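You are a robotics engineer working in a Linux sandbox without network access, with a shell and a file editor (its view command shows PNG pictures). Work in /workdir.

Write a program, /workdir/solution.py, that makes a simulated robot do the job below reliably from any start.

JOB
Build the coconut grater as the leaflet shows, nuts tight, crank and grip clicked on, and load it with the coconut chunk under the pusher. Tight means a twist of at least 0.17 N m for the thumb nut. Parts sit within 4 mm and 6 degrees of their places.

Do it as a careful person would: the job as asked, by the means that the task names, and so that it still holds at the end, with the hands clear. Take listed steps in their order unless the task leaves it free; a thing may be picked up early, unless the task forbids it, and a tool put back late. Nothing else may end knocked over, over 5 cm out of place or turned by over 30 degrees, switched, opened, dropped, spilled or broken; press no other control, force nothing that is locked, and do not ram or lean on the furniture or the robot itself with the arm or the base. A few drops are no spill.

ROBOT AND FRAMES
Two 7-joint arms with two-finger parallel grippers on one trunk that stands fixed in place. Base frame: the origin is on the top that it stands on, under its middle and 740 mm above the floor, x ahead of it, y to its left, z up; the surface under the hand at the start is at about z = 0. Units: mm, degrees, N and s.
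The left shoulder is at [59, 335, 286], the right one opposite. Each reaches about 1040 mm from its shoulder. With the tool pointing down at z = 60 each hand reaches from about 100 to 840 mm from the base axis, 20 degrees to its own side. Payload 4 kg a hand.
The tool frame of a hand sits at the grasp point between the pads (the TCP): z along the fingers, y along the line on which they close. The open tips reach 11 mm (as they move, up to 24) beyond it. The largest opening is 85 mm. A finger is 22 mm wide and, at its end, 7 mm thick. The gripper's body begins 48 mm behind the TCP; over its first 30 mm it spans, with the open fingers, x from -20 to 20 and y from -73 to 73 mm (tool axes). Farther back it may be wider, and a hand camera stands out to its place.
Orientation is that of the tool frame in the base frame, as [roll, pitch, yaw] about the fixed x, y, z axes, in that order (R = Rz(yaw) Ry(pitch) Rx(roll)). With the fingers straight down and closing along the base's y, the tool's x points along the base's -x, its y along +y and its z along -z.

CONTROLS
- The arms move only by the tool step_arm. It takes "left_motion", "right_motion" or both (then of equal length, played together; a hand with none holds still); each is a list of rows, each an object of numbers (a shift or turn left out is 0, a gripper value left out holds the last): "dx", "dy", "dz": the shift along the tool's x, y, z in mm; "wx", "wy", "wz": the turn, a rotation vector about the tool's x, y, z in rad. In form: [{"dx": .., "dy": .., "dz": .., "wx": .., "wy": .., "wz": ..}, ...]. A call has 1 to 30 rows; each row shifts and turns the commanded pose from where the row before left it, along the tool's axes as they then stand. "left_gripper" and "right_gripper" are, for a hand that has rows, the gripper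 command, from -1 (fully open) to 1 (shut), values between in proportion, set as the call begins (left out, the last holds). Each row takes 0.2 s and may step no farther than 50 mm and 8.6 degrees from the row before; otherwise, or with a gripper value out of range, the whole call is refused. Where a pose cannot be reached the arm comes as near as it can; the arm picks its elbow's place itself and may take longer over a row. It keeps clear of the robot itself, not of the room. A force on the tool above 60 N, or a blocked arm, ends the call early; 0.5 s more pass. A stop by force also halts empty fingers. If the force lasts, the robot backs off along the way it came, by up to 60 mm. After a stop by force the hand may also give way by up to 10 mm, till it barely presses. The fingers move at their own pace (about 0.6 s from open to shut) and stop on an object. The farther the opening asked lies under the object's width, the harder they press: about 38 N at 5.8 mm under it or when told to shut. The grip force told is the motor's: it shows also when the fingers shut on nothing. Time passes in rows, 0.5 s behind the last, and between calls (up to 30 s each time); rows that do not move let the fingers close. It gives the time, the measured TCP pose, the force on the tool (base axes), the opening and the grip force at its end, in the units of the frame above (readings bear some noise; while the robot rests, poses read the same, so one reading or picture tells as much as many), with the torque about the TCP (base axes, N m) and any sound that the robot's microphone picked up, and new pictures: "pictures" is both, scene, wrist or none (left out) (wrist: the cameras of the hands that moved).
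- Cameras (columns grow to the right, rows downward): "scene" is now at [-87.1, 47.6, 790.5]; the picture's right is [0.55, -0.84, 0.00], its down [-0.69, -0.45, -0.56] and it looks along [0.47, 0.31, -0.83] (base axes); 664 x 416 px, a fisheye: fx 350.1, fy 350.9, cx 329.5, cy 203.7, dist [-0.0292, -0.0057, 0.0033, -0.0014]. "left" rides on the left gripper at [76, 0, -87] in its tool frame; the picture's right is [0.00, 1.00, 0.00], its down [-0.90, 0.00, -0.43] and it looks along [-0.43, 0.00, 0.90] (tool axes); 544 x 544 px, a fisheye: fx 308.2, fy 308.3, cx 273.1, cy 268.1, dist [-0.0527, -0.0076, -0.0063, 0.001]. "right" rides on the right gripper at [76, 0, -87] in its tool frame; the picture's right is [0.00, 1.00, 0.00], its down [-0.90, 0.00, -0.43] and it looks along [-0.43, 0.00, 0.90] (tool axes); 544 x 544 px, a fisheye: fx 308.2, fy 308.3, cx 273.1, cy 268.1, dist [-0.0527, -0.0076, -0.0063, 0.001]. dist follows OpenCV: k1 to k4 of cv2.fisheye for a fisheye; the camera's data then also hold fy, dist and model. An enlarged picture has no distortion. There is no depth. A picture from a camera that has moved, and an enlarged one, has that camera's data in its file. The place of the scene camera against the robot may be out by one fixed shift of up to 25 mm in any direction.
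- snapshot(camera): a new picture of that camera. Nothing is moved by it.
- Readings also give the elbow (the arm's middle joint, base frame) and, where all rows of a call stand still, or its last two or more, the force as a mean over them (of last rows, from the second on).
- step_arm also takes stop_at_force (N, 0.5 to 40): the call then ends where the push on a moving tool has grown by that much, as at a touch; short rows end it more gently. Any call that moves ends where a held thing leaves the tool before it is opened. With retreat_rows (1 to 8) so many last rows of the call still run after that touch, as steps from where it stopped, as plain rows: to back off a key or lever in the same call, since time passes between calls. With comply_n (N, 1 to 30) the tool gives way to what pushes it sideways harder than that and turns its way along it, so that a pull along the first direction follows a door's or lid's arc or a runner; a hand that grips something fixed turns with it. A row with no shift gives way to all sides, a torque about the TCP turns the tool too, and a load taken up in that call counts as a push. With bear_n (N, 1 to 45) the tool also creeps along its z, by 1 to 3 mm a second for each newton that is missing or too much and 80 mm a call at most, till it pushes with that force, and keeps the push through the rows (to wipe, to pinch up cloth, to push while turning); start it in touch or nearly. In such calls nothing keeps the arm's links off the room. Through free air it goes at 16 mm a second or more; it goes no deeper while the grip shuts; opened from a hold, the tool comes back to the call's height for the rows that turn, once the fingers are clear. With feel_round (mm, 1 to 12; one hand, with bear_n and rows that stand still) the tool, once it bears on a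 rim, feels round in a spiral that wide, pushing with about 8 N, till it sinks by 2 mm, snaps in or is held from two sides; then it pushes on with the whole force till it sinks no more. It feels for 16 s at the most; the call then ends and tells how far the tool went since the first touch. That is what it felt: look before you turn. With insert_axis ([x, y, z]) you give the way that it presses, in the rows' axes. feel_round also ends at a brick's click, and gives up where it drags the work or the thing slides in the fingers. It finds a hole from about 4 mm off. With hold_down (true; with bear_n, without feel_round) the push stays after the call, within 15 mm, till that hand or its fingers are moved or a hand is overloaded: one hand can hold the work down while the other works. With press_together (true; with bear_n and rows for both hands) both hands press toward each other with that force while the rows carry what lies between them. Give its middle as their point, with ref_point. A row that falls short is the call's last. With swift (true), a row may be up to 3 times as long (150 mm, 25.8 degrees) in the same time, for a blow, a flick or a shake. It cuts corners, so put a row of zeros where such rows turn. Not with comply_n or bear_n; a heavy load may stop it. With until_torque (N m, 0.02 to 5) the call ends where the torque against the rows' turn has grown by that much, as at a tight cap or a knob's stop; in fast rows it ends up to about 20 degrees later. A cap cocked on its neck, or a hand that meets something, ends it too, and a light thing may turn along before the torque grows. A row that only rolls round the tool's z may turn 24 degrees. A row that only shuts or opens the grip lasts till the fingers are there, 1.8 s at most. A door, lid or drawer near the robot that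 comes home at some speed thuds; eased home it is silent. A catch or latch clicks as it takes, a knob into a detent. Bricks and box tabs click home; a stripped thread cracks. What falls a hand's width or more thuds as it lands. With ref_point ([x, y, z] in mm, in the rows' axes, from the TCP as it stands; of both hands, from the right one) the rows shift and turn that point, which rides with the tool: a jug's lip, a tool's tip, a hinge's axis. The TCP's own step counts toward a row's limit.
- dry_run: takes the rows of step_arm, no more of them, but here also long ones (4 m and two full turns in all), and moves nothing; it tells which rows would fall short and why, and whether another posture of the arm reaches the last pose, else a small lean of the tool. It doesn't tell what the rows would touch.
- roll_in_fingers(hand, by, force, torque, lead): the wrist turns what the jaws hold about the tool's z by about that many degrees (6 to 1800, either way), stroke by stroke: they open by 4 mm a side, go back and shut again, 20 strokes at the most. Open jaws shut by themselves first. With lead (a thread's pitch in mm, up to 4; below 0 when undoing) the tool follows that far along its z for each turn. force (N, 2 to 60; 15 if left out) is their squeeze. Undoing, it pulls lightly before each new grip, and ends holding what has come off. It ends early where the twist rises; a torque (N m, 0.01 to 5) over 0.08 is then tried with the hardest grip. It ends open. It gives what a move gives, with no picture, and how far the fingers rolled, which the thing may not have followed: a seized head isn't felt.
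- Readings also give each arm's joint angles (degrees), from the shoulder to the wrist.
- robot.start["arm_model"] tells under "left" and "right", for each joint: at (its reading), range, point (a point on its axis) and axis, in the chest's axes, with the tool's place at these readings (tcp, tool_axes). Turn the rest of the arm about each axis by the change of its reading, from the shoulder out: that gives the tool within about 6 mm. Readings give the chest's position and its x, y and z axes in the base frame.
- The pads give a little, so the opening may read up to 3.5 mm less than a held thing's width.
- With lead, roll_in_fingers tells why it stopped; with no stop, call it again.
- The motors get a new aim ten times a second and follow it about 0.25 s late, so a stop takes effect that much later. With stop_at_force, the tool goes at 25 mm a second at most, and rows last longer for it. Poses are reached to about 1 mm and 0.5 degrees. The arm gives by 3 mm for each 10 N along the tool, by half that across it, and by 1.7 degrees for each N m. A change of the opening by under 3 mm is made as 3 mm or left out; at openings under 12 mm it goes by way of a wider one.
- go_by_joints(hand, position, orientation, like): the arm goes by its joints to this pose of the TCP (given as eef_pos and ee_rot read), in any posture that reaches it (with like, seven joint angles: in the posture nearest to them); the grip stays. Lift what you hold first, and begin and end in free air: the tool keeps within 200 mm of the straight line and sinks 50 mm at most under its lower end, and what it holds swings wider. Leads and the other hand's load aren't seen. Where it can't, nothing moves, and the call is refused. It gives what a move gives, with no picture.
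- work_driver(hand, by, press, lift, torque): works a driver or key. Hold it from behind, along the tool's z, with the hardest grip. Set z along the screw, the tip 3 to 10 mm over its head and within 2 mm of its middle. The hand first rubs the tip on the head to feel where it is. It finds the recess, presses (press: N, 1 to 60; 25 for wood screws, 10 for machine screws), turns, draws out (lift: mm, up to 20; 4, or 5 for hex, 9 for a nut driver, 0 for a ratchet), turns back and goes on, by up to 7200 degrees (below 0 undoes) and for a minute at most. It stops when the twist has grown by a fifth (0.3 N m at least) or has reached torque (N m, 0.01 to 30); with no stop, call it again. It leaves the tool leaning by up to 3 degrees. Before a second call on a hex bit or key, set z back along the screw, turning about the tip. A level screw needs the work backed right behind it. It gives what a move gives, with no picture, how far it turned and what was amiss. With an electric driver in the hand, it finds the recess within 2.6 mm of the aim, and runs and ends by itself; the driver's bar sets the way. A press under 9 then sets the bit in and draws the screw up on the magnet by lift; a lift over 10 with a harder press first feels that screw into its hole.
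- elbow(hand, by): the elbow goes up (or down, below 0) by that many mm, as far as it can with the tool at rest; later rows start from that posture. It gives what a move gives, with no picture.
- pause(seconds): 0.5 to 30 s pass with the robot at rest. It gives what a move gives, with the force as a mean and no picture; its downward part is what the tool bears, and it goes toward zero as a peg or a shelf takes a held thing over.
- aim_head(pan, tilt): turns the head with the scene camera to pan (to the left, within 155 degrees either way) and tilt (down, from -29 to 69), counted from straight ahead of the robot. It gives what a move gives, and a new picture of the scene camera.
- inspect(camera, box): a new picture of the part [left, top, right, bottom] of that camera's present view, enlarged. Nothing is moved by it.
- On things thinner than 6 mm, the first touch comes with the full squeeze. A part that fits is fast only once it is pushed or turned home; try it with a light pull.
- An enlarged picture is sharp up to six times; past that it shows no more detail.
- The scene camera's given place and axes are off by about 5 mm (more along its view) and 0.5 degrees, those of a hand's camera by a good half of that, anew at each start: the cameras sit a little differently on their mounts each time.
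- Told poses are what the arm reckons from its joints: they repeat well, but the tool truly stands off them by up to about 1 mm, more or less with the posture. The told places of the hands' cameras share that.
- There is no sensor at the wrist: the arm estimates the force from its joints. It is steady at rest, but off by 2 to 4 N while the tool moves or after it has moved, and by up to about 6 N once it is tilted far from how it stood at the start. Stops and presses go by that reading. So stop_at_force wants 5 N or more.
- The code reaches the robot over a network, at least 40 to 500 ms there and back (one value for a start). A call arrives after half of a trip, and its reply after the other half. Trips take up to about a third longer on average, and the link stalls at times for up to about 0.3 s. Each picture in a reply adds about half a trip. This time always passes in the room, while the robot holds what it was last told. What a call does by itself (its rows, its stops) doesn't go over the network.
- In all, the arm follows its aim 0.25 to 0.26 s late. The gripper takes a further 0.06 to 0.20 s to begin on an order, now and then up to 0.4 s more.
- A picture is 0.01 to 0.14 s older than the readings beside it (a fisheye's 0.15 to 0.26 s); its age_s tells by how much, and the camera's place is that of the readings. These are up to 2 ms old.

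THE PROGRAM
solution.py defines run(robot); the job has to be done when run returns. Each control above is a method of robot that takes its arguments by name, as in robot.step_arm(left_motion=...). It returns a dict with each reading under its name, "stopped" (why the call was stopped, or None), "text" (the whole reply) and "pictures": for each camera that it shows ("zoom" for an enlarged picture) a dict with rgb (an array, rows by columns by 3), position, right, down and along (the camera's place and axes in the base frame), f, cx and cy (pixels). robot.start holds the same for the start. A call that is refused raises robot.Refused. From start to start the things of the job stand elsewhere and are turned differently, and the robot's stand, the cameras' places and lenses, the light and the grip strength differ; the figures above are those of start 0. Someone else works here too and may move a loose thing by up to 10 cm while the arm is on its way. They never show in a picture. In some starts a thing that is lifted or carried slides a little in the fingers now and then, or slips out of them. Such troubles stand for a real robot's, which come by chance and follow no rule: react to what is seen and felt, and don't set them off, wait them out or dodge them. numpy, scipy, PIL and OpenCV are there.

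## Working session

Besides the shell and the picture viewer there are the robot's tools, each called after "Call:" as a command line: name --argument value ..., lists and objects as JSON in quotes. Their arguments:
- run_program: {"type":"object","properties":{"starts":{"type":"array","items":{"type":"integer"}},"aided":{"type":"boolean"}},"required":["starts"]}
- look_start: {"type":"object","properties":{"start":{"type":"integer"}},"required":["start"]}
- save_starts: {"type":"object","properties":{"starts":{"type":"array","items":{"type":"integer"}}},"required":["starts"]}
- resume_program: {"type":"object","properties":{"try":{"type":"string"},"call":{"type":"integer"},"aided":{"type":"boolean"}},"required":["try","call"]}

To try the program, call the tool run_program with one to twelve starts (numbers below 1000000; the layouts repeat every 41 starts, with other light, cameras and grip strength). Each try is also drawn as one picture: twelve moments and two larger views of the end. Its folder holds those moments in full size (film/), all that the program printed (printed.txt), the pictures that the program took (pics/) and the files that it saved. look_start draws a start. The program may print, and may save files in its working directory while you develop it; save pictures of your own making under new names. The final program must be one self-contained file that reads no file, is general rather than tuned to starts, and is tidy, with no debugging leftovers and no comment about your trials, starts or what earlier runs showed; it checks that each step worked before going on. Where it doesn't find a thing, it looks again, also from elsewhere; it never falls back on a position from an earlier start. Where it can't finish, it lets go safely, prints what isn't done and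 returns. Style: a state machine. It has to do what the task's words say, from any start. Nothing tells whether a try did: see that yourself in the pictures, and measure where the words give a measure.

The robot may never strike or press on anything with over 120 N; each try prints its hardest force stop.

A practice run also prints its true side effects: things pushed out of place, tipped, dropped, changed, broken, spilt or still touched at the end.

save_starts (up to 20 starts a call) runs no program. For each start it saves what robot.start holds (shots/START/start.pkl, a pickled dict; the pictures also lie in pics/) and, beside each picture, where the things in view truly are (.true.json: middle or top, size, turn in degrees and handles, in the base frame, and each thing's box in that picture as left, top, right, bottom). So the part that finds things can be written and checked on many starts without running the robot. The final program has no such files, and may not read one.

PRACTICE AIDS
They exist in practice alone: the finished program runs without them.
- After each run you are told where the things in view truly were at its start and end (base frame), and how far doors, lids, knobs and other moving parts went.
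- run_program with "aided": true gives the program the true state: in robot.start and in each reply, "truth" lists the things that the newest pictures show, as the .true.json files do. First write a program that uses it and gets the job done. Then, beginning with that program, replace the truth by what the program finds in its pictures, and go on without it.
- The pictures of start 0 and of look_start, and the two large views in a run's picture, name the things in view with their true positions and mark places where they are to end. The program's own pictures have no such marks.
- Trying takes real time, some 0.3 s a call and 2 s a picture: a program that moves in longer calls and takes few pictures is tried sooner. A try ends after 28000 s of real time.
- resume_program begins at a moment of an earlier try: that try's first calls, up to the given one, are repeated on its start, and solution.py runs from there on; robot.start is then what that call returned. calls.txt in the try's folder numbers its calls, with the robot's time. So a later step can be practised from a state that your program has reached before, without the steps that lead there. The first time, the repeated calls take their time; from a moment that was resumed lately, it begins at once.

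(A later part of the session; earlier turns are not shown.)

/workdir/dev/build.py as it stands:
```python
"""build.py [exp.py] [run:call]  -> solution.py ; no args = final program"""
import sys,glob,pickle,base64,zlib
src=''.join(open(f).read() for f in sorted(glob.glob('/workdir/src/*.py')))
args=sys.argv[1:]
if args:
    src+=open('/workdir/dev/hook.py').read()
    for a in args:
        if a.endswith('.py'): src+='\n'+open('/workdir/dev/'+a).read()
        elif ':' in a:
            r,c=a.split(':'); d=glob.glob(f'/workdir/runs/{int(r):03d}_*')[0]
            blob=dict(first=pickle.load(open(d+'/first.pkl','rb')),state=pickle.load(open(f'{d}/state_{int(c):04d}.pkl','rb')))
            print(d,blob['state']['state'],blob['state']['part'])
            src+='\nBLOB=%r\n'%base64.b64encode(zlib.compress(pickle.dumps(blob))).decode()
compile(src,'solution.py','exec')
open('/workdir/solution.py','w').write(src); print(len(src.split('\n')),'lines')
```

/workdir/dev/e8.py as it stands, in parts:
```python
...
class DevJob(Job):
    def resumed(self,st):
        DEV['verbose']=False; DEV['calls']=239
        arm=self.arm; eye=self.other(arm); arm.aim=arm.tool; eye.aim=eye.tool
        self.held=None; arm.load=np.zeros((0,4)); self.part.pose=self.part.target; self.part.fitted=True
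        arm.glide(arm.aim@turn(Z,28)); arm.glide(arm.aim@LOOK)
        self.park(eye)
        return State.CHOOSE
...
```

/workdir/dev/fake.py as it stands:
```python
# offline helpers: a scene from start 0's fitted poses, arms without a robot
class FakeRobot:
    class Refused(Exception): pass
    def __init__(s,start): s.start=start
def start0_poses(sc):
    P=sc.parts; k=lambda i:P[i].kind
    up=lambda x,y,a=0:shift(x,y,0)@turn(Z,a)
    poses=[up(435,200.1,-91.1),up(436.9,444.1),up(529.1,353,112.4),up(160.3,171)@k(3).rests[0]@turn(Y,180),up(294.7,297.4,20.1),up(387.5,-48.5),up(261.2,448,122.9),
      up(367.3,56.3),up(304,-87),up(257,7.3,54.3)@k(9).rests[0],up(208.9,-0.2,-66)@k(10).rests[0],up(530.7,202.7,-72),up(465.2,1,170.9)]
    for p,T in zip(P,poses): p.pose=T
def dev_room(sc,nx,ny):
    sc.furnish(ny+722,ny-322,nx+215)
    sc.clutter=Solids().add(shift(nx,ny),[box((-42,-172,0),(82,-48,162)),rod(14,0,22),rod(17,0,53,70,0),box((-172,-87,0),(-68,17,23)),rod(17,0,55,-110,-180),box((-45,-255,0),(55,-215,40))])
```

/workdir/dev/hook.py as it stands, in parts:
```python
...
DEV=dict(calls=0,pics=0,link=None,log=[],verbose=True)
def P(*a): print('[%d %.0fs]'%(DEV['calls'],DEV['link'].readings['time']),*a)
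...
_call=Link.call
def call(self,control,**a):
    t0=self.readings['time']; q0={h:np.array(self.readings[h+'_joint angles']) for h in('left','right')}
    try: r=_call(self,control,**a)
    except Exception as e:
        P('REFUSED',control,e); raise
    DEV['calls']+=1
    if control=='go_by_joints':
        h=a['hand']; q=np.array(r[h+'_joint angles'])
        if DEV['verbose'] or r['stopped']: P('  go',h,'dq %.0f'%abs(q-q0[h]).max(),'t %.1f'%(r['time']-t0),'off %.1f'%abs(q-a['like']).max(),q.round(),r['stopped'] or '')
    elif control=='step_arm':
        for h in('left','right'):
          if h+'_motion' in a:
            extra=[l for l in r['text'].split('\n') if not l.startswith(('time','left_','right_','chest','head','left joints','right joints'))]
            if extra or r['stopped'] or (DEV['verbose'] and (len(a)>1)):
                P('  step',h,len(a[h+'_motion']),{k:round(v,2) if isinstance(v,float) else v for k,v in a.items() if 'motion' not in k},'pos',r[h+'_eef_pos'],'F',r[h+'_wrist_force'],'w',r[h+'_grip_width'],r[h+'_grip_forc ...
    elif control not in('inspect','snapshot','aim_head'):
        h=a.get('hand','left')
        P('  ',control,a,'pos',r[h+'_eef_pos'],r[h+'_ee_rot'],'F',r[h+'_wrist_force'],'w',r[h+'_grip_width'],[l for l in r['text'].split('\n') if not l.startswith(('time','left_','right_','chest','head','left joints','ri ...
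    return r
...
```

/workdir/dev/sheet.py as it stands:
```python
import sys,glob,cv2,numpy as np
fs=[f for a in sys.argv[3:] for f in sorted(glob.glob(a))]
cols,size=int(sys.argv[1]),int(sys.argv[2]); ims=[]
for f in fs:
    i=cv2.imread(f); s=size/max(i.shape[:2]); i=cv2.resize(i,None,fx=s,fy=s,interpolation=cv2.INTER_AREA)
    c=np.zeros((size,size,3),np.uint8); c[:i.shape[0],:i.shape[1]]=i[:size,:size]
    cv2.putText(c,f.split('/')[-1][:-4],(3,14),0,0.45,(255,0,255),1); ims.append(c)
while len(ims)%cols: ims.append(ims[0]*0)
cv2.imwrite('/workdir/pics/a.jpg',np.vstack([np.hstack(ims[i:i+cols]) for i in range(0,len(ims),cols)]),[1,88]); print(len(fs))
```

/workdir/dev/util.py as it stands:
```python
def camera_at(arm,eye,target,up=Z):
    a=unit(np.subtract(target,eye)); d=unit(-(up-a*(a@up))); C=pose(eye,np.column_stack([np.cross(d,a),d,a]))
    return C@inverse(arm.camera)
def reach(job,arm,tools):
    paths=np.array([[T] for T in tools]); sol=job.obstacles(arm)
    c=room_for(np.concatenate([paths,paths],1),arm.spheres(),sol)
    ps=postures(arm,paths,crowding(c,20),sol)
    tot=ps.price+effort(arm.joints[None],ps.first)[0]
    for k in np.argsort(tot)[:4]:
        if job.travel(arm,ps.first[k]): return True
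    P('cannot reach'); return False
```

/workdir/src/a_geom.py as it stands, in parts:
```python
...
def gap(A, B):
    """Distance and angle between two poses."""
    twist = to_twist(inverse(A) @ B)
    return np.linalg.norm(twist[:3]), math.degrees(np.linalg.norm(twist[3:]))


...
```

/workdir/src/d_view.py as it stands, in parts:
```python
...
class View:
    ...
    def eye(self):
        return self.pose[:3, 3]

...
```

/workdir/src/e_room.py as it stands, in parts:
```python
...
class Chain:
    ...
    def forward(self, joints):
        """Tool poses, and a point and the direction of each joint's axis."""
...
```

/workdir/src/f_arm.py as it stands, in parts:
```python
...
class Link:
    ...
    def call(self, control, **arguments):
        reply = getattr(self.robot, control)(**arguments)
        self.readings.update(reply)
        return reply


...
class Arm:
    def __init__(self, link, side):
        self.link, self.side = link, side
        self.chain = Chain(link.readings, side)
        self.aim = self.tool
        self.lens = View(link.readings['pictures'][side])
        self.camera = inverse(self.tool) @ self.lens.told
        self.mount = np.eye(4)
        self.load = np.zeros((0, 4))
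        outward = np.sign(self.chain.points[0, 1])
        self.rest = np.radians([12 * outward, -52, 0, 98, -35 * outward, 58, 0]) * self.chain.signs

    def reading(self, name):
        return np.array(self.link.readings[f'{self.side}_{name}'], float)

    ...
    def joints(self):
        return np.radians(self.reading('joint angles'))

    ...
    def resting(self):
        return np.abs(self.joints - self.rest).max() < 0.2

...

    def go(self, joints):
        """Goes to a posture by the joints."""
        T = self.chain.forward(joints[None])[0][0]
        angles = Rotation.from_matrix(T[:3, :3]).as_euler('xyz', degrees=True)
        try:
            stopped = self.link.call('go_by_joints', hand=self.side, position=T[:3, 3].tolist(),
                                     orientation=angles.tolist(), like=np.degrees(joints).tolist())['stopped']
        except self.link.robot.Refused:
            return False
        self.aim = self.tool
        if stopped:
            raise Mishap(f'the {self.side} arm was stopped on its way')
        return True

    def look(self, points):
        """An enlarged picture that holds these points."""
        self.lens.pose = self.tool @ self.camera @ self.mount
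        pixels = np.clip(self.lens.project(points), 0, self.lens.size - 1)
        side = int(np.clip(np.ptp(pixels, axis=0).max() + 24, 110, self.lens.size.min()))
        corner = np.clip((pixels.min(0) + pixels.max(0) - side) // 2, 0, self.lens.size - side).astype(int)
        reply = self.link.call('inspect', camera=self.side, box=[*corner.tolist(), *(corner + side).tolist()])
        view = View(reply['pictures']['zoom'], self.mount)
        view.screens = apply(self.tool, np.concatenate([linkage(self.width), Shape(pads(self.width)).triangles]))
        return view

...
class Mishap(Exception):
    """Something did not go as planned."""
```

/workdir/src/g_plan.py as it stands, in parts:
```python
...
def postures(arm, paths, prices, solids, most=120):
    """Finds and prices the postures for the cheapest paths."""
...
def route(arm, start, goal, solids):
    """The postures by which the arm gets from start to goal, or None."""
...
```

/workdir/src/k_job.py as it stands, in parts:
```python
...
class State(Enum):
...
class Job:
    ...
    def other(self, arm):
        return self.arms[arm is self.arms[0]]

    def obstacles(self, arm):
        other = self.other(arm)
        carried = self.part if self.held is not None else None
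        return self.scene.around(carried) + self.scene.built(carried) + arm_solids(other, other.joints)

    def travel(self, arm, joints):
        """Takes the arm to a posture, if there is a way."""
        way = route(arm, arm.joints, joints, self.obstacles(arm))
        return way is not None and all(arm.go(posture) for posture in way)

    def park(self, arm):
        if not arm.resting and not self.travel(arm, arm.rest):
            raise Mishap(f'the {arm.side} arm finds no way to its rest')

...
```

```bash
cd /workdir; grep -h "  go \|REFUSED" runs/007_start0/printed.txt | cut -c1-150; grep -n "self.rest =" runs/0{07,11,12}_start0/solution.py; python3 - <<'E'
import pickle,numpy as np
d=pickle.load(open('/workdir/runs/013_start0/first.pkl','rb')); print(d['arm_model'])
E
```

```text
[1 9s]   go left dq 156 t 8.8 off 0.8 [  1. -25.   0. 115.   0.  90.  -0.] 
[3 16s]   go right dq 132 t 7.6 off 0.6 [ -0. -25.   0. 115.  -0.  90.   1.] 
[5 20s]   go left dq 46 t 3.6 off 0.8 [  0.  21.   1. 113.  13.  47.  -9.] 
[12 38s]   go left dq 140 t 7.9 off 0.5 [   2.   30.    1.  100.  -11.   56. -143.] 
[20 50s]   go left dq 34 t 3.2 off 0.6 [  -3.   28.    1.   92.   -0.   60. -109.] 
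[27 62s]   go left dq 28 t 2.1 off 0.6 [  27.   21.    1.  100.   -0.   58. -115.] 
[35 78s]   go left dq 115 t 7.1 off 0.4 [  0. -25.   0. 115.   0.  90.  -0.] 
[36 83s]   go right dq 78 t 4.2 off 1.7 [78. 39. -2. 85.  1. 57. 10.] 
[43 100s]   go right dq 116 t 6.7 off 0.7 [ 31.   5.   1.  79.  -0.  96. 126.] 
[44 103s]   go right dq 41 t 2.6 off 2.1 [ 60.  46.   2.  74.  -2.  60. 122.] 
[52 121s]   go right dq 124 t 7.5 off 0.4 [ -0. -25.  -0. 115.  -0.  90.   0.] 
[53 124s]   go left dq 42 t 2.8 off 1.2 [ 11.  17. -18. 128.  21.  49.  26.] 
[60 140s]   go left dq 98 t 5.8 off 2.4 [ 11.  13. -22. 111.  18.  46. 138.] 
[68 153s]   go left dq 41 t 3.8 off 1.1 [  6.  50. -21.  77. -26.  76. 124.] 
[75 166s]   go left dq 37 t 2.7 off 0.4 [-14.  22. -26.  76. -29. 108. 119.] 
[76 174s]   go left dq 98 t 8.0 off 1.3 [58. 42. -1. 74. 34. 99. 21.] 
[84 186s]   go left dq 28 t 2.5 off 0.4 [ 42.  20.  -3.  88.  25. 104.  27.] 
[85 189s]   go left dq 44 t 3.0 off 0.9 [ 12.  19.   1. 125.  24.  61.  30.] 
[91 199s] REFUSED go_by_joints it found no way there; nothing moved
[91 199s] REFUSED go_by_joints it found no way there; nothing moved
[91 199s] REFUSED go_by_joints it found no way there; nothing moved
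[91 199s] REFUSED go_by_joints it found no way there; nothing moved
[92 205s]   go left dq 109 t 6.6 off 2.1 [ 34.  13.  43. 100. -39.  80. -70.] 
[100 218s]   go left dq 45 t 3.3 off 0.4 [ 42.  14.   0.  83.   0.  84. -42.] 
[101 221s]   go left dq 37 t 2.6 off 0.6 [ 41.  26.  -1. 108.   0.  46. -42.] 
[108 232s]   go left dq 14 t 1.6 off 1.6 [ 31.   7.   2. 104.  -0.  69. -28.] 
runs/007_start0/solution.py:842:        self.rest = np.radians([0, -25, 0, 115, 0, 90, 0]) * self.chain.signs
runs/011_start0/solution.py:843:        self.rest = np.radians([12 * outward, -52, 0, 98, -35 * outward, 58, 0]) * self.chain.signs
runs/012_start0/solution.py:843:        self.rest = np.radians([12 * outward, -52, 0, 98, -35 * outward, 58, 0]) * self.chain.signs
{'left': {'at': [-6.57, 2.74, 17.28, 95.84, -0.78, 81.67, -156.1], 'range': [[-175.0, 175.0], [-126.0, 126.0], [-175.0, 175.0], [2.0, 145.0], [-175.0, 175.0], [-117.0, 117.0], [-175.0, 175.0]], 'point': [[60.0, 330.0, -128.3], [59.4, 335.3, 0.0], [68.6, 342.8, 210.2], [81.2, 338.1, 420.2], [272.2, 416.0, 389.5], [368.0, 458.4, 373.9], [367.7, 458.2, 206.4]], 'axis': [[0.0, 0.0, -1.0], [-0.1144, 0.9934, 0.0], [0.0475, 0.0055, 0.9989], [-0.404, 0.9147, 0.0142], [0.904, 0.4015, -0.1471], [-0.4059, 0.9139, 0.0008], [-0.0024, -0.0002, -1.0]], 'slides': [False, False, False, False, False, False, False], 'tcp': [367.3, 458.1, 64.4], 'tool_axes': [[-1.0, -0.0007, 0.0024], [-0.0007, 1.0, -0.0002], [-0.0024, -0.0002, -1.0]]}, 'right': {'at': [48.79, 25.4, 1.03, 85.59, -0.48, 69.05, 132.27], 'range': [[-175.0, 175.0], [-126.0, 126.0], [-175.0, 175.0], [2.0, 145.0], [-175.0, 175.0], [-117.0, 117.0], [-175.0, 175.0]], 'point': [[60.0, -330.0, -128.3], [64.0, -333.5, 0.0], [128.3, -269.9, 190.1], [183.0, -197.7, 380.1], [309.3, -49.5, 305.4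], [375.7, 23.7, 267.4], [375.5, 23.8, 100.0]], 'axis': [[0.0, 0.0, 1.0], [-0.7523, 0.6589, 0.0], [-0.2826, -0.3226, -0.9034], [-0.7415, 0.6709, -0.0077], [-0.6285, -0.6905, 0.3582], [-0.7395, 0.6732, 0.0002], [0.0006, 0.0003, 1.0]], 'slides': [False, False, False, False, False, False, False], 'tcp': [375.4, 23.8, -42.1], 'tool_axes': [[-1.0, 0.0008, 0.0006], [0.0008, 1.0, -0.0003], [-0.0006, -0.0003, -1.0]]}}
```

```bash
cd /workdir; cat > dev/e9.py <<'E'
class DevJob(Job):
    def resumed(self,st):
        arm=self.arm; eye=self.other(arm); arm.aim=arm.tool; eye.aim=eye.tool
        self.held=None; arm.load=np.zeros((0,4)); self.part.pose=self.part.target; self.part.fitted=True
        P(self.link.readings['arm_model']['left']['at'],self.link.readings['chest position'])
        q0=arm.joints
        old=np.radians([0,-25,0,115,0,90,0])
        for goal in ([0,-25,0,115,0,90,0],[0,-30,0,110,0,80,0],[0,-35,0,105,0,70,0],[0,-40,0,105,0,70,0],[0,-45,0,105,0,70,0],[0,-52,0,105,0,70,0],[0,-52,0,98,0,58,0],[-12,-52,0,98,-35,58,0]):
            try: P(goal,arm.go(np.radians(goal)),arm.reading('elbow'),gap(arm.tool,arm.chain.forward(arm.joints[None])[0][0]))
            except Mishap as m: P(goal,m); break
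        return State.DONE
E
python3 dev/build.py fake.py util.py e9.py 15:220
```

```text
/workdir/runs/015_start0 FINISH 7
1534 lines
```

Call:
resume_program --try "runs/023_start0" --call 240

```text
refused: call: 1 to 237 in that try
```

Call:
resume_program --try "runs/023_start0" --call 235

```text
start 0: the program ran to its end; ended at 516 s after 8 calls; force stops 0; side effects: none; picture: runs/024_start0/film.png
truly, at the start (base frame, mm): green grater base middle [435.0, 199.0, 23.0], turned -91.0 degrees; white catch bowl middle [437.0, 444.0, 21.0], turned -155.0 degrees; square post middle [529.0, 353.0, 51.0], turned 112.0 degrees; lock pin middle [160.0, 156.0, 9.0], turned 180.0 degrees; drum cradle middle [295.0, 297.0, 35.0], turned 20.0 degrees; grater drum middle [388.0, -48.0, 46.0], turned 17.0 degrees; feed hood middle [261.0, 448.0, 39.0], turned 123.0 degrees; coconut chunk middle [531.0, 202.0, 12.0], turned -72.0 degrees; wooden pusher middle [465.0, 2.0, 35.0], turned 171.0 degrees; thumb nut middle [304.0, -87.0, 12.0], turned -47.0 degrees; thumb nut middle [367.0, 57.0, 12.0], turned -145.0 degrees; grater crank middle [289.0, 26.0, 11.0], turned 54.0 degrees; crank grip middle [188.0, -9.0, 11.0], turned 24.0 degrees; brass top nut middle [380.0, -170.0, 11.0], turned -90.0 degrees; rusty cone middle [450.0, -170.0, 26.0], turned -90.0 degrees; scrap tin middle [260.0, -205.0, 11.0], turned -90.0 degrees
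truly, at the end (base frame, mm): green grater base middle [435.0, 199.0, 23.0], turned -91.0 degrees; white catch bowl middle [436.0, 233.0, 37.0], turned -6.0 degrees; square post middle [434.0, 160.0, 67.0], turned 87.0 degrees; lock pin middle [425.0, 159.0, 32.0], turned -91.0 degrees; drum cradle middle [434.0, 160.0, 136.0], turned -95.0 degrees; grater drum middle [433.0, 147.0, 151.0], turned 174.0 degrees; feed hood middle [434.0, 159.0, 190.0], turned -95.0 degrees; coconut chunk middle [531.0, 202.0, 12.0], turned -72.0 degrees; wooden pusher middle [465.0, 2.0, 35.0], turned 171.0 degrees; thumb nut middle [304.0, -87.0, 12.0], turned -47.0 degrees; thumb nut middle [378.0, 165.0, 171.0], turned 154.0 degrees; grater crank middle [289.0, 26.0, 11.0], turned 54.0 degrees; crank grip middle [188.0, -9.0, 11.0], turned 24.0 degrees; brass top nut middle [380.0, -170.0, 11.0], turned -90.0 degrees; rusty cone middle [450.0, -170.0, 26.0], turned -90.0 degrees; coconut grater leaflet middle [673.0, 203.0, 133.0], turned -90.0 degrees
[220 503s] [-6.57, 2.74, 17.28, 95.84, -0.78, 81.67, -156.1] [-0.0, -0.1, 285.6]
[221 506s]   go left dq 51 t 3.2 off 0.2 [  0. -25.   0. 115.   0.  90.  -0.] 
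[221 506s] [0, -25, 0, 115, 0, 90, 0] True [-118.9  335.1  666.9] (np.float64(0.2539760927123524), 0.0960459177056552)
[222 508s]   go left dq 10 t 1.3 off 0.3 [  0. -30.   0. 110.   0.  80.   0.] 
[222 508s] [0, -30, 0, 110, 0, 80, 0] True [-147.9  336.   651. ] (np.float64(0.5537774915936003), 0.033282737458284826)
[223 509s]   go left dq 10 t 1.3 off 0.4 [  0. -35.  -0. 105.   0.  70.  -0.] 
[223 509s] [0, -35, 0, 105, 0, 70, 0] True [-180.9  335.   631.1] (np.float64(0.7629814355485376), 0.1006406519038615)
[224 510s]   go left dq 5 t 1.0 off 0.4 [ -0. -40.  -0. 105.   0.  70.  -0.] 
[224 510s] [0, -40, 0, 105, 0, 70, 0] True [-210.9  335.   607.9] (np.float64(0.4189177578111556), 0.10377407096912929)
[225 511s]   go left dq 5 t 1.0 off 0.3 [  0. -45.   0. 105.   0.  70.  -0.] 
[225 511s] [0, -45, 0, 105, 0, 70, 0] True [-238.1  336.9  582.9] (np.float64(0.42453201388508627), 0.04199241947147623)
[226 512s]   go left dq 7 t 1.1 off 0.3 [  0. -52.   0. 105.   0.  70.  -0.] 
[226 512s] [0, -52, 0, 105, 0, 70, 0] True [-270.9  336.9  544.9] (np.float64(0.5662011823518671), 0.10242708673493665)
[227 514s]   go left dq 12 t 1.6 off 0.2 [  0. -52.   0.  98.   0.  58.  -0.] 
[227 514s] [0, -52, 0, 98, 0, 58, 0] True [-271.9  336.2  544.9] (np.float64(0.5017089346386642), 0.09969113985785563)
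[228 516s]   go left dq 34 t 2.5 off 1.2 [-11. -52.  -0.  98. -34.  58.  -1.] 
[228 516s] [-12, -52, 0, 98, -35, 58, 0] True [-266.1  271.   544.9] (np.float64(0.20450079298295487), 0.0958207513469255)
[228 516s] end; cpu 0 s
```

```bash
cd /workdir
python3 - <<'E'
import re
p='/workdir/src/f_arm.py'; s=open(p).read()
s=s.replace("""        outward = np.sign(self.chain.points[0, 1])
        self.rest = np.radians([12 * outward, -52, 0, 98, -35 * outward, 58, 0]) * self.chain.signs
""","""        self.gate = np.radians([0, -25, 0, 100, 0, 60, 0]) * self.chain.signs
        self.rest = np.radians([0, -55, 0, 100, 0, 60, 0]) * self.chain.signs
""")
a=s.index("    def go(self, joints):"); b=s.index("    def look(self, points):")
s=s[:a]+'''    def go(self, goal):
        """Goes straight to a posture by the joints, in legs so short that the robot keeps to that way."""
        start = self.joints
        count = math.ceil((np.abs(goal - start) / np.radians((32, 32, 32, 32, 32, 32, 75))).max())
        for joints in np.linspace(start, goal, count + 1)[1:]:
            T = self.chain.forward(joints[None])[0][0]
            angles = Rotation.from_matrix(T[:3, :3]).as_euler('xyz', degrees=True)
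            try:
                stopped = self.link.call('go_by_joints', hand=self.side, position=T[:3, 3].tolist(),
                                         orientation=angles.tolist(), like=np.degrees(joints).tolist())['stopped']
            except self.link.robot.Refused:
                return False
            self.aim = self.tool
            if stopped:
                raise Mishap(f'the {self.side} arm was stopped on its way')
            if np.abs(self.joints - joints).max() > 0.2:
                return False
        return True

'''+s[b:]
open(p,'w').write(s)
p='/workdir/src/k_job.py'; s=open(p).read()
s=s.replace("""        way = route(arm, arm.joints, joints, self.obstacles(arm))
        return way is not None and all(arm.go(posture) for posture in way)
""","""        way = route(arm, arm.gate if arm.resting else arm.joints, joints, self.obstacles(arm))
        return way is not None and all(arm.go(posture) for posture in [arm.gate] * arm.resting + way)
""").replace("not self.travel(arm, arm.rest):","not (self.travel(arm, arm.gate) and arm.go(arm.rest)):")
open(p,'w').write(s)
p='/workdir/src/f_arm.py'; s=open(p).read()
s=s.replace("return np.abs(self.joints - self.rest).max() < 0.2","return bool(np.abs(self.joints - self.rest).max() < 0.2)")
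open(p,'w').write(s)
p='/workdir/dev/hook.py'; s=open(p).read()
s=s.replace("if DEV['verbose'] or r['stopped']: P('  go'","if DEV['verbose'] or r['stopped'] or abs(q-a['like']).max()>4: P('  go'")
open(p,'w').write(s)
E
sed -i 's/DEV\[.verbose.\]=False; DEV\[.calls.\]=239/DEV["verbose"]=False; DEV["calls"]=233/' dev/e8.py; sed -i 's/arm.glide(arm.aim@turn(Z,28))/arm.glide(arm.aim@turn(Z,7))/' dev/e8.py
python3 dev/build.py fake.py util.py e8.py 15:220
```

```text
/workdir/runs/015_start0 FINISH 7
1562 lines
```

Call:
resume_program --try "runs/018_start0" --call 233 --aided true

```text
start 0: the program ran to its end; ended at 512 s after 6 calls; force stops 0; side effects: none; picture: runs/025_start0/film.png
truly, at the start (base frame, mm): green grater base middle [435.0, 199.0, 23.0], turned -91.0 degrees; white catch bowl middle [437.0, 444.0, 21.0], turned -155.0 degrees; square post middle [529.0, 353.0, 51.0], turned 112.0 degrees; lock pin middle [160.0, 156.0, 9.0], turned 180.0 degrees; drum cradle middle [295.0, 297.0, 35.0], turned 20.0 degrees; grater drum middle [388.0, -48.0, 46.0], turned 17.0 degrees; feed hood middle [261.0, 448.0, 39.0], turned 123.0 degrees; coconut chunk middle [531.0, 202.0, 12.0], turned -72.0 degrees; wooden pusher middle [465.0, 2.0, 35.0], turned 171.0 degrees; thumb nut middle [304.0, -87.0, 12.0], turned -47.0 degrees; thumb nut middle [367.0, 57.0, 12.0], turned -145.0 degrees; grater crank middle [289.0, 26.0, 11.0], turned 54.0 degrees; crank grip middle [188.0, -9.0, 11.0], turned 24.0 degrees; brass top nut middle [380.0, -170.0, 11.0], turned -90.0 degrees; rusty cone middle [450.0, -170.0, 26.0], turned -90.0 degrees; scrap tin middle [260.0, -205.0, 11.0], turned -90.0 degrees
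truly, at the end (base frame, mm): green grater base middle [435.0, 199.0, 23.0], turned -91.0 degrees; white catch bowl middle [436.0, 233.0, 37.0], turned -6.0 degrees; square post middle [434.0, 160.0, 67.0], turned 87.0 degrees; lock pin middle [425.0, 159.0, 32.0], turned -91.0 degrees; drum cradle middle [434.0, 160.0, 136.0], turned -95.0 degrees; grater drum middle [433.0, 147.0, 151.0], turned 174.0 degrees; feed hood middle [434.0, 159.0, 190.0], turned -95.0 degrees; coconut chunk middle [531.0, 202.0, 12.0], turned -72.0 degrees; wooden pusher middle [465.0, 2.0, 35.0], turned 171.0 degrees; thumb nut middle [304.0, -87.0, 12.0], turned -47.0 degrees; thumb nut middle [378.0, 165.0, 171.0], turned 154.0 degrees; grater crank middle [289.0, 26.0, 11.0], turned 54.0 degrees; crank grip middle [188.0, -9.0, 11.0], turned 24.0 degrees; coconut grater leaflet middle [673.0, 203.0, 133.0], turned -90.0 degrees; rusty cone middle [450.0, -170.0, 26.0], turned -90.0 degrees; brass top nut middle [380.0, -170.0, 11.0], turned -90.0 degrees
[239 512s]   go right dq 48 t 3.0 off 47.8 [ 48. -34. -14. 100.  40.  90. -40.] stopped (right hand): the arm was blocked (upper arm on something outside); the commanded pose is now the measured one
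Traceback (most recent call last):
  File "solution.py", line 1494, in run
    if hasattr(job,'resumed'): st=job.resumed(st) or st
                                  ~~~~~~~~~~~^^^^
  File "solution.py", line 1534, in resumed
    self.park(eye)
    ~~~~~~~~~^^^^^
  File "solution.py", line 1311, in park
    if not arm.resting and not (self.travel(arm, arm.gate) and arm.go(arm.rest)):
                                                               ~~~~~~^^^^^^^^^^
  File "solution.py", line 916, in go
    raise Mishap(f'the {self.side} arm was stopped on its way')
<run_path>.Mishap: the right arm was stopped on its way

[239 512s] end; cpu 0 s
```

```bash
cd /workdir; grep -v "  step" runs/025_start0/printed.txt | cut -c1-220; tail -1 runs/025_start0/calls.txt
```

```text
[239 512s]   go right dq 48 t 3.0 off 47.8 [ 48. -34. -14. 100.  40.  90. -40.] stopped (right hand): the arm was blocked (upper arm on something outside); the commanded pose is now the measured one
Traceback (most recent call last):
  File "solution.py", line 1494, in run
    if hasattr(job,'resumed'): st=job.resumed(st) or st
                                  ~~~~~~~~~~~^^^^
  File "solution.py", line 1534, in resumed
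    self.park(eye)
    ~~~~~~~~~^^^^^
  File "solution.py", line 1311, in park
    if not arm.resting and not (self.travel(arm, arm.gate) and arm.go(arm.rest)):
                                                               ~~~~~~^^^^^^^^^^
  File "solution.py", line 916, in go
    raise Mishap(f'the {self.side} arm was stopped on its way')
<run_path>.Mishap: the right arm was stopped on its way

[239 512s] end; cpu 0 s
239 511.7 s go_by_joints
```

```bash
cd /workdir; cat > dev/e10.py <<'E'
class DevJob(Job):
    def survey(self):
        DEV['verbose']=False
        arm=self.arms[0]
        def go(q):
            q=np.radians(q); T=arm.chain.forward(q[None])[0][0]; q0=arm.joints
            ang=Rotation.from_matrix(T[:3,:3]).as_euler('xyz',degrees=True)
            try: r=_call(self.link,'go_by_joints',hand=arm.side,position=T[:3,3].tolist(),orientation=ang.tolist(),like=np.degrees(q).tolist()); res=np.degrees(arm.joints).round(),bool(r['stopped'])
            except self.link.robot.Refused: res='refused'
            ok=np.abs(arm.joints-q).max()<0.1
            print(np.degrees(q0).round(),'->',np.degrees(q).round(),'OK' if ok else res)
            return ok
        gate=[0,-25,0,100,0,60,0]
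        def back():
            if not go(gate): go([0,0,0,100,0,70,0]); go(gate)
        for q in ([0,-55,0,100,0,60,0],[0,-55,0,100,0,60,0],[0,-45,0,100,0,60,0],[0,-40,0,100,0,60,0],[0,-35,0,100,0,60,0],[0,-50,0,125,0,60,0],[0,-55,0,135,0,40,0],[0,-55,0,100,0,100,0],[-12,-52,0,98,-35,58,0],[0,-55,0,100,0,60,90],
                  [0,-25,0,70,0,60,0],[0,-25,0,50,0,80,0],[0,-20,0,80,0,80,0]):
            back(); go(q)
        return State.DONE
E
python3 dev/build.py fake.py util.py e10.py
```

```text
1545 lines
```

Call:
run_program --starts '[7]'

```text
start 7: the program ran to its end; ended at 95 s after 28 calls; force stops 0; side effects: none; picture: runs/026_start7/film.png
truly, at the start (base frame, mm): green grater base middle [424.0, 295.0, 23.0], turned -92.0 degrees; white catch bowl middle [347.0, 577.0, 21.0], turned -54.0 degrees; square post middle [263.0, 319.0, 51.0], turned -142.0 degrees; lock pin middle [363.0, 163.0, 9.0], turned 108.0 degrees; drum cradle middle [510.0, 527.0, 35.0], turned -155.0 degrees; grater drum middle [544.0, 338.0, 46.0], turned 84.0 degrees; feed hood middle [214.0, 467.0, 39.0], turned 153.0 degrees; coconut chunk middle [356.0, 463.0, 12.0], turned -132.0 degrees; wooden pusher middle [493.0, 125.0, 35.0], turned 88.0 degrees; thumb nut middle [385.0, -19.0, 12.0], turned 71.0 degrees; thumb nut middle [267.0, 185.0, 12.0], turned 80.0 degrees; grater crank middle [396.0, 81.0, 11.0], turned 9.0 degrees; crank grip middle [96.0, 115.0, 11.0], turned -63.0 degrees; rusty cone middle [450.0, -70.0, 26.0], turned -90.0 degrees; brass top nut middle [380.0, -70.0, 11.0], turned -90.0 degrees; pimento mill middle [400.0, -180.0, 81.0], turned -90.0 degrees
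truly, at the end (base frame, mm): green grater base middle [424.0, 295.0, 23.0], turned -92.0 degrees; white catch bowl middle [347.0, 577.0, 21.0], turned -54.0 degrees; square post middle [263.0, 319.0, 51.0], turned -142.0 degrees; lock pin middle [363.0, 163.0, 9.0], turned 108.0 degrees; drum cradle middle [510.0, 527.0, 35.0], turned -155.0 degrees; grater drum middle [544.0, 338.0, 46.0], turned 84.0 degrees; feed hood middle [214.0, 467.0, 39.0], turned 153.0 degrees; coconut chunk middle [356.0, 463.0, 12.0], turned -132.0 degrees; wooden pusher middle [493.0, 125.0, 35.0], turned 88.0 degrees; thumb nut middle [385.0, -19.0, 12.0], turned 71.0 degrees; thumb nut middle [267.0, 185.0, 12.0], turned 80.0 degrees; grater crank middle [396.0, 81.0, 11.0], turned 9.0 degrees; crank grip middle [96.0, 115.0, 11.0], turned -63.0 degrees; rusty cone middle [450.0, -70.0, 26.0], turned -90.0 degrees; brass top nut middle [380.0, -70.0, 11.0], turned -90.0 degrees; pimento mill middle [400.0, -180.0, 81.0], turned -90.0 degrees
. 100.   0.  60.  -0.] -> [  0. -55.   0. 100.   0.  60.   0.] (array([ 79., -39., -23.,  99.,  67., 110., -66.]), False)
[ 79. -39. -23.  99.  67. 110. -66.] -> [  0. -25.   0. 100.   0.  60.   0.] (array([ 79., -39., -23.,  99.,  67., 110., -66.]), True)
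[ 79. -39. -23.  99.  67. 110. -66.] -> [  0.   0.   0. 100.   0.  70.   0.] OK
[  5.  -0.   6. 100.  -0.  70.   0.] -> [  0. -25.   0. 100.   0.  60.   0.] OK
[ -0. -25.  -0. 100.   0.  60.  -0.] -> [  0. -55.   0. 100.   0.  60.   0.] (array([ 78., -38., -23.,  99.,  66., 109., -67.]), True)
[ 78. -38. -23.  99.  66. 109. -67.] -> [  0. -25.   0. 100.   0.  60.   0.] OK
[  0. -25.   0. 100.   0.  60.   0.] -> [  0. -45.   0. 100.   0.  60.   0.] (array([ 81., -39.,  -7., 100.,  62., 102., -61.]), True)
[ 81. -39.  -7. 100.  62. 102. -61.] -> [  0. -25.   0. 100.   0.  60.   0.] OK
[  0. -25.   0. 100.   0.  60.  -0.] -> [  0. -40.   0. 100.   0.  60.   0.] OK
[  0. -40.  -0. 100.   0.  60.  -0.] -> [  0. -25.   0. 100.   0.  60.   0.] OK
[  0. -25.  -0. 100.   0.  60.  -0.] -> [  0. -35.   0. 100.   0.  60.   0.] OK
[  0. -35.  -0. 100.   0.  60.  -0.] -> [  0. -25.   0. 100.   0.  60.   0.] OK
[  0. -25.   0. 100.   0.  60.  -0.] -> [  0. -50.   0. 125.   0.  60.   0.] OK
[  0. -50.  -0. 125.   0.  60.  -0.] -> [  0. -25.   0. 100.   0.  60.   0.] OK
[  0. -25.   0. 100.   0.  60.  -0.] -> [  0. -55.   0. 135.   0.  40.   0.] OK
[ -0. -55.  -0. 135.   0.  40.  -0.] -> [  0. -25.   0. 100.   0.  60.   0.] OK
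[  0. -25.  -0. 100.   0.  60.  -0.] -> [  0. -55.   0. 100.   0. 100.   0.] OK
[  0. -55.  -0. 100.   0. 100.  -0.] -> [  0. -25.   0. 100.   0.  60.   0.] OK
[  0. -25.  -0. 100.   0.  60.  -0.] -> [-12. -52.   0.  98. -35.  58.   0.] (array([ 70., -39., -20.,  98.,  62.,  81., -83.]), False)
[ 70. -39. -20.  98.  62.  81. -83.] -> [  0. -25.   0. 100.   0.  60.   0.] OK
[  0. -25.   0. 100.  -0.  60.   0.] -> [  0. -55.   0. 100.   0.  60.  90.] (array([-85., -40.,  23., 101., -68., 114., 158.]), False)
[-85. -40.  23. 101. -68. 114. 158.] -> [  0. -25.   0. 100.   0.  60.   0.] OK
[ -0. -25.   0. 100.  -0.  60.   1.] -> [  0. -25.   0.  70.   0.  60.   0.] OK
[ -0. -25.  -0.  69.  -0.  61.   0.] -> [  0. -25.   0. 100.   0.  60.   0.] OK
[ -0. -25.  -0. 100.  -0.  60.   0.] -> [  0. -25.   0.  50.   0.  80.   0.] OK
[ -0. -25.  -0.  50.  -0.  80.   0.] -> [  0. -25.   0. 100.   0.  60.   0.] OK
[ -0. -25.  -0. 100.  -0.  60.   0.] -> [  0. -20.   0.  80.   0.  80.   0.] OK
[0 95s] end; cpu 0 s
```

```bash
cd /workdir; cat runs/026_start7/printed.txt | cut -c1-220
```

```text
[0 0s] SURVEY 
[   0.   10.   30.   99.   -5.   72. -149.] -> [  0. -25.   0. 100.   0.  60.   0.] OK
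[ -0. -25.  -0. 100.   0.  60.  -0.] -> [  0. -55.   0. 100.   0.  60.   0.] (array([ 79., -39., -23.,  99.,  67., 110., -66.]), False)
[ 79. -39. -23.  99.  67. 110. -66.] -> [  0. -25.   0. 100.   0.  60.   0.] (array([ 79., -39., -23.,  99.,  67., 110., -66.]), True)
[ 79. -39. -23.  99.  67. 110. -66.] -> [  0.   0.   0. 100.   0.  70.   0.] OK
[  5.  -0.   6. 100.  -0.  70.   0.] -> [  0. -25.   0. 100.   0.  60.   0.] OK
[ -0. -25.  -0. 100.   0.  60.  -0.] -> [  0. -55.   0. 100.   0.  60.   0.] (array([ 78., -38., -23.,  99.,  66., 109., -67.]), True)
[ 78. -38. -23.  99.  66. 109. -67.] -> [  0. -25.   0. 100.   0.  60.   0.] OK
[  0. -25.   0. 100.   0.  60.   0.] -> [  0. -45.   0. 100.   0.  60.   0.] (array([ 81., -39.,  -7., 100.,  62., 102., -61.]), True)
[ 81. -39.  -7. 100.  62. 102. -61.] -> [  0. -25.   0. 100.   0.  60.   0.] OK
[  0. -25.   0. 100.   0.  60.  -0.] -> [  0. -40.   0. 100.   0.  60.   0.] OK
[  0. -40.  -0. 100.   0.  60.  -0.] -> [  0. -25.   0. 100.   0.  60.   0.] OK
[  0. -25.  -0. 100.   0.  60.  -0.] -> [  0. -35.   0. 100.   0.  60.   0.] OK
[  0. -35.  -0. 100.   0.  60.  -0.] -> [  0. -25.   0. 100.   0.  60.   0.] OK
[  0. -25.   0. 100.   0.  60.  -0.] -> [  0. -50.   0. 125.   0.  60.   0.] OK
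[  0. -50.  -0. 125.   0.  60.  -0.] -> [  0. -25.   0. 100.   0.  60.   0.] OK
[  0. -25.   0. 100.   0.  60.  -0.] -> [  0. -55.   0. 135.   0.  40.   0.] OK
[ -0. -55.  -0. 135.   0.  40.  -0.] -> [  0. -25.   0. 100.   0.  60.   0.] OK
[  0. -25.  -0. 100.   0.  60.  -0.] -> [  0. -55.   0. 100.   0. 100.   0.] OK
[  0. -55.  -0. 100.   0. 100.  -0.] -> [  0. -25.   0. 100.   0.  60.   0.] OK
[  0. -25.  -0. 100.   0.  60.  -0.] -> [-12. -52.   0.  98. -35.  58.   0.] (array([ 70., -39., -20.,  98.,  62.,  81., -83.]), False)
[ 70. -39. -20.  98.  62.  81. -83.] -> [  0. -25.   0. 100.   0.  60.   0.] OK
[  0. -25.   0. 100.  -0.  60.   0.] -> [  0. -55.   0. 100.   0.  60.  90.] (array([-85., -40.,  23., 101., -68., 114., 158.]), False)
[-85. -40.  23. 101. -68. 114. 158.] -> [  0. -25.   0. 100.   0.  60.   0.] OK
[ -0. -25.   0. 100.  -0.  60.   1.] -> [  0. -25.   0.  70.   0.  60.   0.] OK
[ -0. -25.  -0.  69.  -0.  61.   0.] -> [  0. -25.   0. 100.   0.  60.   0.] OK
[ -0. -25.  -0. 100.  -0.  60.   0.] -> [  0. -25.   0.  50.   0.  80.   0.] OK
[ -0. -25.  -0.  50.  -0.  80.   0.] -> [  0. -25.   0. 100.   0.  60.   0.] OK
[ -0. -25.  -0. 100.  -0.  60.   0.] -> [  0. -20.   0.  80.   0.  80.   0.] OK
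[0 95s] end; cpu 0 s
```

```bash
cd /workdir
python3 - <<'E'
p='/workdir/src/f_arm.py'; s=open(p).read()
s=s.replace("""        self.gate = np.radians([0, -25, 0, 100, 0, 60, 0]) * self.chain.signs
        self.rest = np.radians([0, -55, 0, 100, 0, 60, 0]) * self.chain.signs
""","""        self.rest = np.radians([0, -15, 0, 68, 0, 92, 0]) * self.chain.signs
""").replace("(32, 32, 32, 32, 32, 32, 75)","(40, 40, 40, 40, 40, 40, 80)")
open(p,'w').write(s)
p='/workdir/src/k_job.py'; s=open(p).read()
s=s.replace("""        way = route(arm, arm.gate if arm.resting else arm.joints, joints, self.obstacles(arm))
        return way is not None and all(arm.go(posture) for posture in [arm.gate] * arm.resting + way)
""","""        way = route(arm, arm.joints, joints, self.obstacles(arm))
        return way is not None and all(arm.go(posture) for posture in way)
""").replace("not (self.travel(arm, arm.gate) and arm.go(arm.rest)):","not self.travel(arm, arm.rest):")
open(p,'w').write(s)
E
python3 dev/build.py fake.py util.py e8.py 15:220
```

```text
/workdir/runs/015_start0 FINISH 7
1561 lines
```

Call:
resume_program --try "runs/018_start0" --call 233 --aided true

```text
start 0: the program ran to its end; ended at 710 s after 109 calls; force stops 0; side effects: grater crank is still touched; picture: runs/027_start0/film.png
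truly, at the start (base frame, mm): green grater base middle [435.0, 199.0, 23.0], turned -91.0 degrees; white catch bowl middle [437.0, 444.0, 21.0], turned -155.0 degrees; square post middle [529.0, 353.0, 51.0], turned 112.0 degrees; lock pin middle [160.0, 156.0, 9.0], turned 180.0 degrees; drum cradle middle [295.0, 297.0, 35.0], turned 20.0 degrees; grater drum middle [388.0, -48.0, 46.0], turned 17.0 degrees; feed hood middle [261.0, 448.0, 39.0], turned 123.0 degrees; coconut chunk middle [531.0, 202.0, 12.0], turned -72.0 degrees; wooden pusher middle [465.0, 2.0, 35.0], turned 171.0 degrees; thumb nut middle [304.0, -87.0, 12.0], turned -47.0 degrees; thumb nut middle [367.0, 57.0, 12.0], turned -145.0 degrees; grater crank middle [289.0, 26.0, 11.0], turned 54.0 degrees; crank grip middle [188.0, -9.0, 11.0], turned 24.0 degrees; brass top nut middle [380.0, -170.0, 11.0], turned -90.0 degrees; rusty cone middle [450.0, -170.0, 26.0], turned -90.0 degrees; scrap tin middle [260.0, -205.0, 11.0], turned -90.0 degrees
truly, at the end (base frame, mm): green grater base middle [435.0, 199.0, 23.0], turned -91.0 degrees; white catch bowl middle [436.0, 233.0, 37.0], turned -6.0 degrees; square post middle [434.0, 159.0, 67.0], turned 86.0 degrees; lock pin middle [425.0, 159.0, 32.0], turned -91.0 degrees; drum cradle middle [434.0, 159.0, 136.0], turned -97.0 degrees; grater drum middle [433.0, 147.0, 151.0], turned 173.0 degrees; feed hood middle [434.0, 159.0, 190.0], turned -97.0 degrees; coconut chunk middle [531.0, 202.0, 12.0], turned -72.0 degrees; wooden pusher middle [465.0, 2.0, 35.0], turned 171.0 degrees; thumb nut middle [490.0, 153.0, 171.0], turned 77.0 degrees; thumb nut middle [379.0, 166.0, 171.0], turned 152.0 degrees; grater crank middle [462.0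, 78.0, 218.0], turned -3.0 degrees; crank grip middle [188.0, -9.0, 11.0], turned 24.0 degrees; coconut grater leaflet middle [673.0, 203.0, 133.0], turned -90.0 degrees; rusty cone middle [450.0, -170.0, 26.0], turned -90.0 degrees; brass top nut middle [380.0, -170.0, 11.0], turned -90.0 degrees
[236 506s]   go right dq 34 t 2.5 off 4.6 [  1.   3. -14.  93. -34.  65. -31.] 
[237 508s] CHOOSE thumb nut
[237 508s] APPROACH thumb nut
[238 510s] GRASP thumb nut
[240 511s]   locate nut 0.99 d[-0.4  1.2  0.1] r[0. 0. 0.] #1
[244 520s] CARRY thumb nut
[246 524s] ALIGN thumb nut
[247 524s]   locate nut 0.96 d[ 0.1 -1.1 -0.5] r[-0.2 -0.3 -0.1] #2
[247 524s]   locate cradle 0.54 d[-0.4 -2.3  0. ] r[ 0.  -0.  -0.9] #3
[247 524s] INSERT thumb nut
[249 530s]   step left 8 {'stop_at_force': 7} pos [489.3, 155.2, 198.9] F [-2.4, 2.0, 0.2] w 23.9 38.2 ["stopped in row 8 (left hand): the force on the tool changed by as much as was asked; the commanded pose now lies on the row's line, as far along as the tool got"]
[249 530s] h 6.029801843074068
[320 677s]   step left 7 {'until_torque': 0.22, 'left_gripper': 1.0} pos [487.1, 155.8, 197.9] F [0.2, 1.8, 0.5] w 24.8 37.5 ['stopped in row 7 (left hand): the torque grew by the amount asked; the commanded pose is now the measured one']
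[321 677s] 34 True a 25.7 [('hood', [434.0, 158.0, 190.0], -94.0, 0), (' nut', [490.0, 154.0, 171.0], 128.0, 0), (' nut', [378.0, 162.0, 171.0], 155.0, 0)]
[323 681s]   step left 7 {'until_torque': 0.22, 'left_gripper': 1.0} pos [488.0, 155.6, 197.9] F [-1.5, 3.7, 0.0] w 23.7 37.8 ['stopped in row 4 (left hand): the torque grew by the amount asked; the commanded pose is now the measured one']
[324 681s] 35 True a -18.2 [('hood', [434.0, 156.0, 190.0], -91.0, 1), (' nut', [490.0, 156.0, 171.0], 123.0, 1), (' nut', [378.0, 158.0, 171.0], 158.0, 1)]
[327 684s] [('base', [435.0, 199.0, 23.0], -91.0, 0), ('hood', [434.0, 160.0, 190.0], -97.0, 0), (' nut', [490.0, 153.0, 171.0], 76.0, 0), (' nut', [379.0, 167.0, 171.0], 152.0, 0)]
[328 686s] RELEASE thumb nut
[331 691s] VERIFY thumb nut
[332 691s]   locate nut 0.99 d[-1.1 -2.5 -0.5] r[-0.1 -0.5 -0. ] #4
[332 691s] CHOOSE thumb nut
[332 691s] APPROACH crank
[334 696s] GRASP crank
[336 697s]   locate crank 0.79 d[-0.7  1.5  0.1] r[-0.  -0.   0.4] #5
[340 706s] CARRY crank
[341 709s] ALIGN crank
[342 709s]   locate crank 0.70 d[-1.1  0.1  0. ] r[-0.7  0.1  0.1] #6
[342 709s]   locate drum 0.69 d[-2.2  0.5 -0. ] r[-0.   0.  -0.8] #7
[342 709s] INSERT crank
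[342 709s] end; cpu 2 s
```

```bash
cd /workdir; grep -v "  step" runs/027_start0/printed.txt | cut -c1-220; tail -1 runs/027_start0/calls.txt
```

```text
[236 506s]   go right dq 34 t 2.5 off 4.6 [  1.   3. -14.  93. -34.  65. -31.] 
[237 508s] CHOOSE thumb nut
[237 508s] APPROACH thumb nut
[238 510s] GRASP thumb nut
[240 511s]   locate nut 0.99 d[-0.4  1.2  0.1] r[0. 0. 0.] #1
[244 520s] CARRY thumb nut
[246 524s] ALIGN thumb nut
[247 524s]   locate nut 0.96 d[ 0.1 -1.1 -0.5] r[-0.2 -0.3 -0.1] #2
[247 524s]   locate cradle 0.54 d[-0.4 -2.3  0. ] r[ 0.  -0.  -0.9] #3
[247 524s] INSERT thumb nut
[249 530s] h 6.029801843074068
[321 677s] 34 True a 25.7 [('hood', [434.0, 158.0, 190.0], -94.0, 0), (' nut', [490.0, 154.0, 171.0], 128.0, 0), (' nut', [378.0, 162.0, 171.0], 155.0, 0)]
[324 681s] 35 True a -18.2 [('hood', [434.0, 156.0, 190.0], -91.0, 1), (' nut', [490.0, 156.0, 171.0], 123.0, 1), (' nut', [378.0, 158.0, 171.0], 158.0, 1)]
[327 684s] [('base', [435.0, 199.0, 23.0], -91.0, 0), ('hood', [434.0, 160.0, 190.0], -97.0, 0), (' nut', [490.0, 153.0, 171.0], 76.0, 0), (' nut', [379.0, 167.0, 171.0], 152.0, 0)]
[328 686s] RELEASE thumb nut
[331 691s] VERIFY thumb nut
[332 691s]   locate nut 0.99 d[-1.1 -2.5 -0.5] r[-0.1 -0.5 -0. ] #4
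[332 691s] CHOOSE thumb nut
[332 691s] APPROACH crank
[334 696s] GRASP crank
[336 697s]   locate crank 0.79 d[-0.7  1.5  0.1] r[-0.  -0.   0.4] #5
[340 706s] CARRY crank
[341 709s] ALIGN crank
[342 709s]   locate crank 0.70 d[-1.1  0.1  0. ] r[-0.7  0.1  0.1] #6
[342 709s]   locate drum 0.69 d[-2.2  0.5 -0. ] r[-0.   0.  -0.8] #7
[342 709s] INSERT crank
[342 709s] end; cpu 2 s
342 709.5 s inspect
```

```bash
cd /workdir
python3 dev/sheet.py 3 544 'runs/027_start0/L00[2-7]*.jpg'
```

```text
6
```

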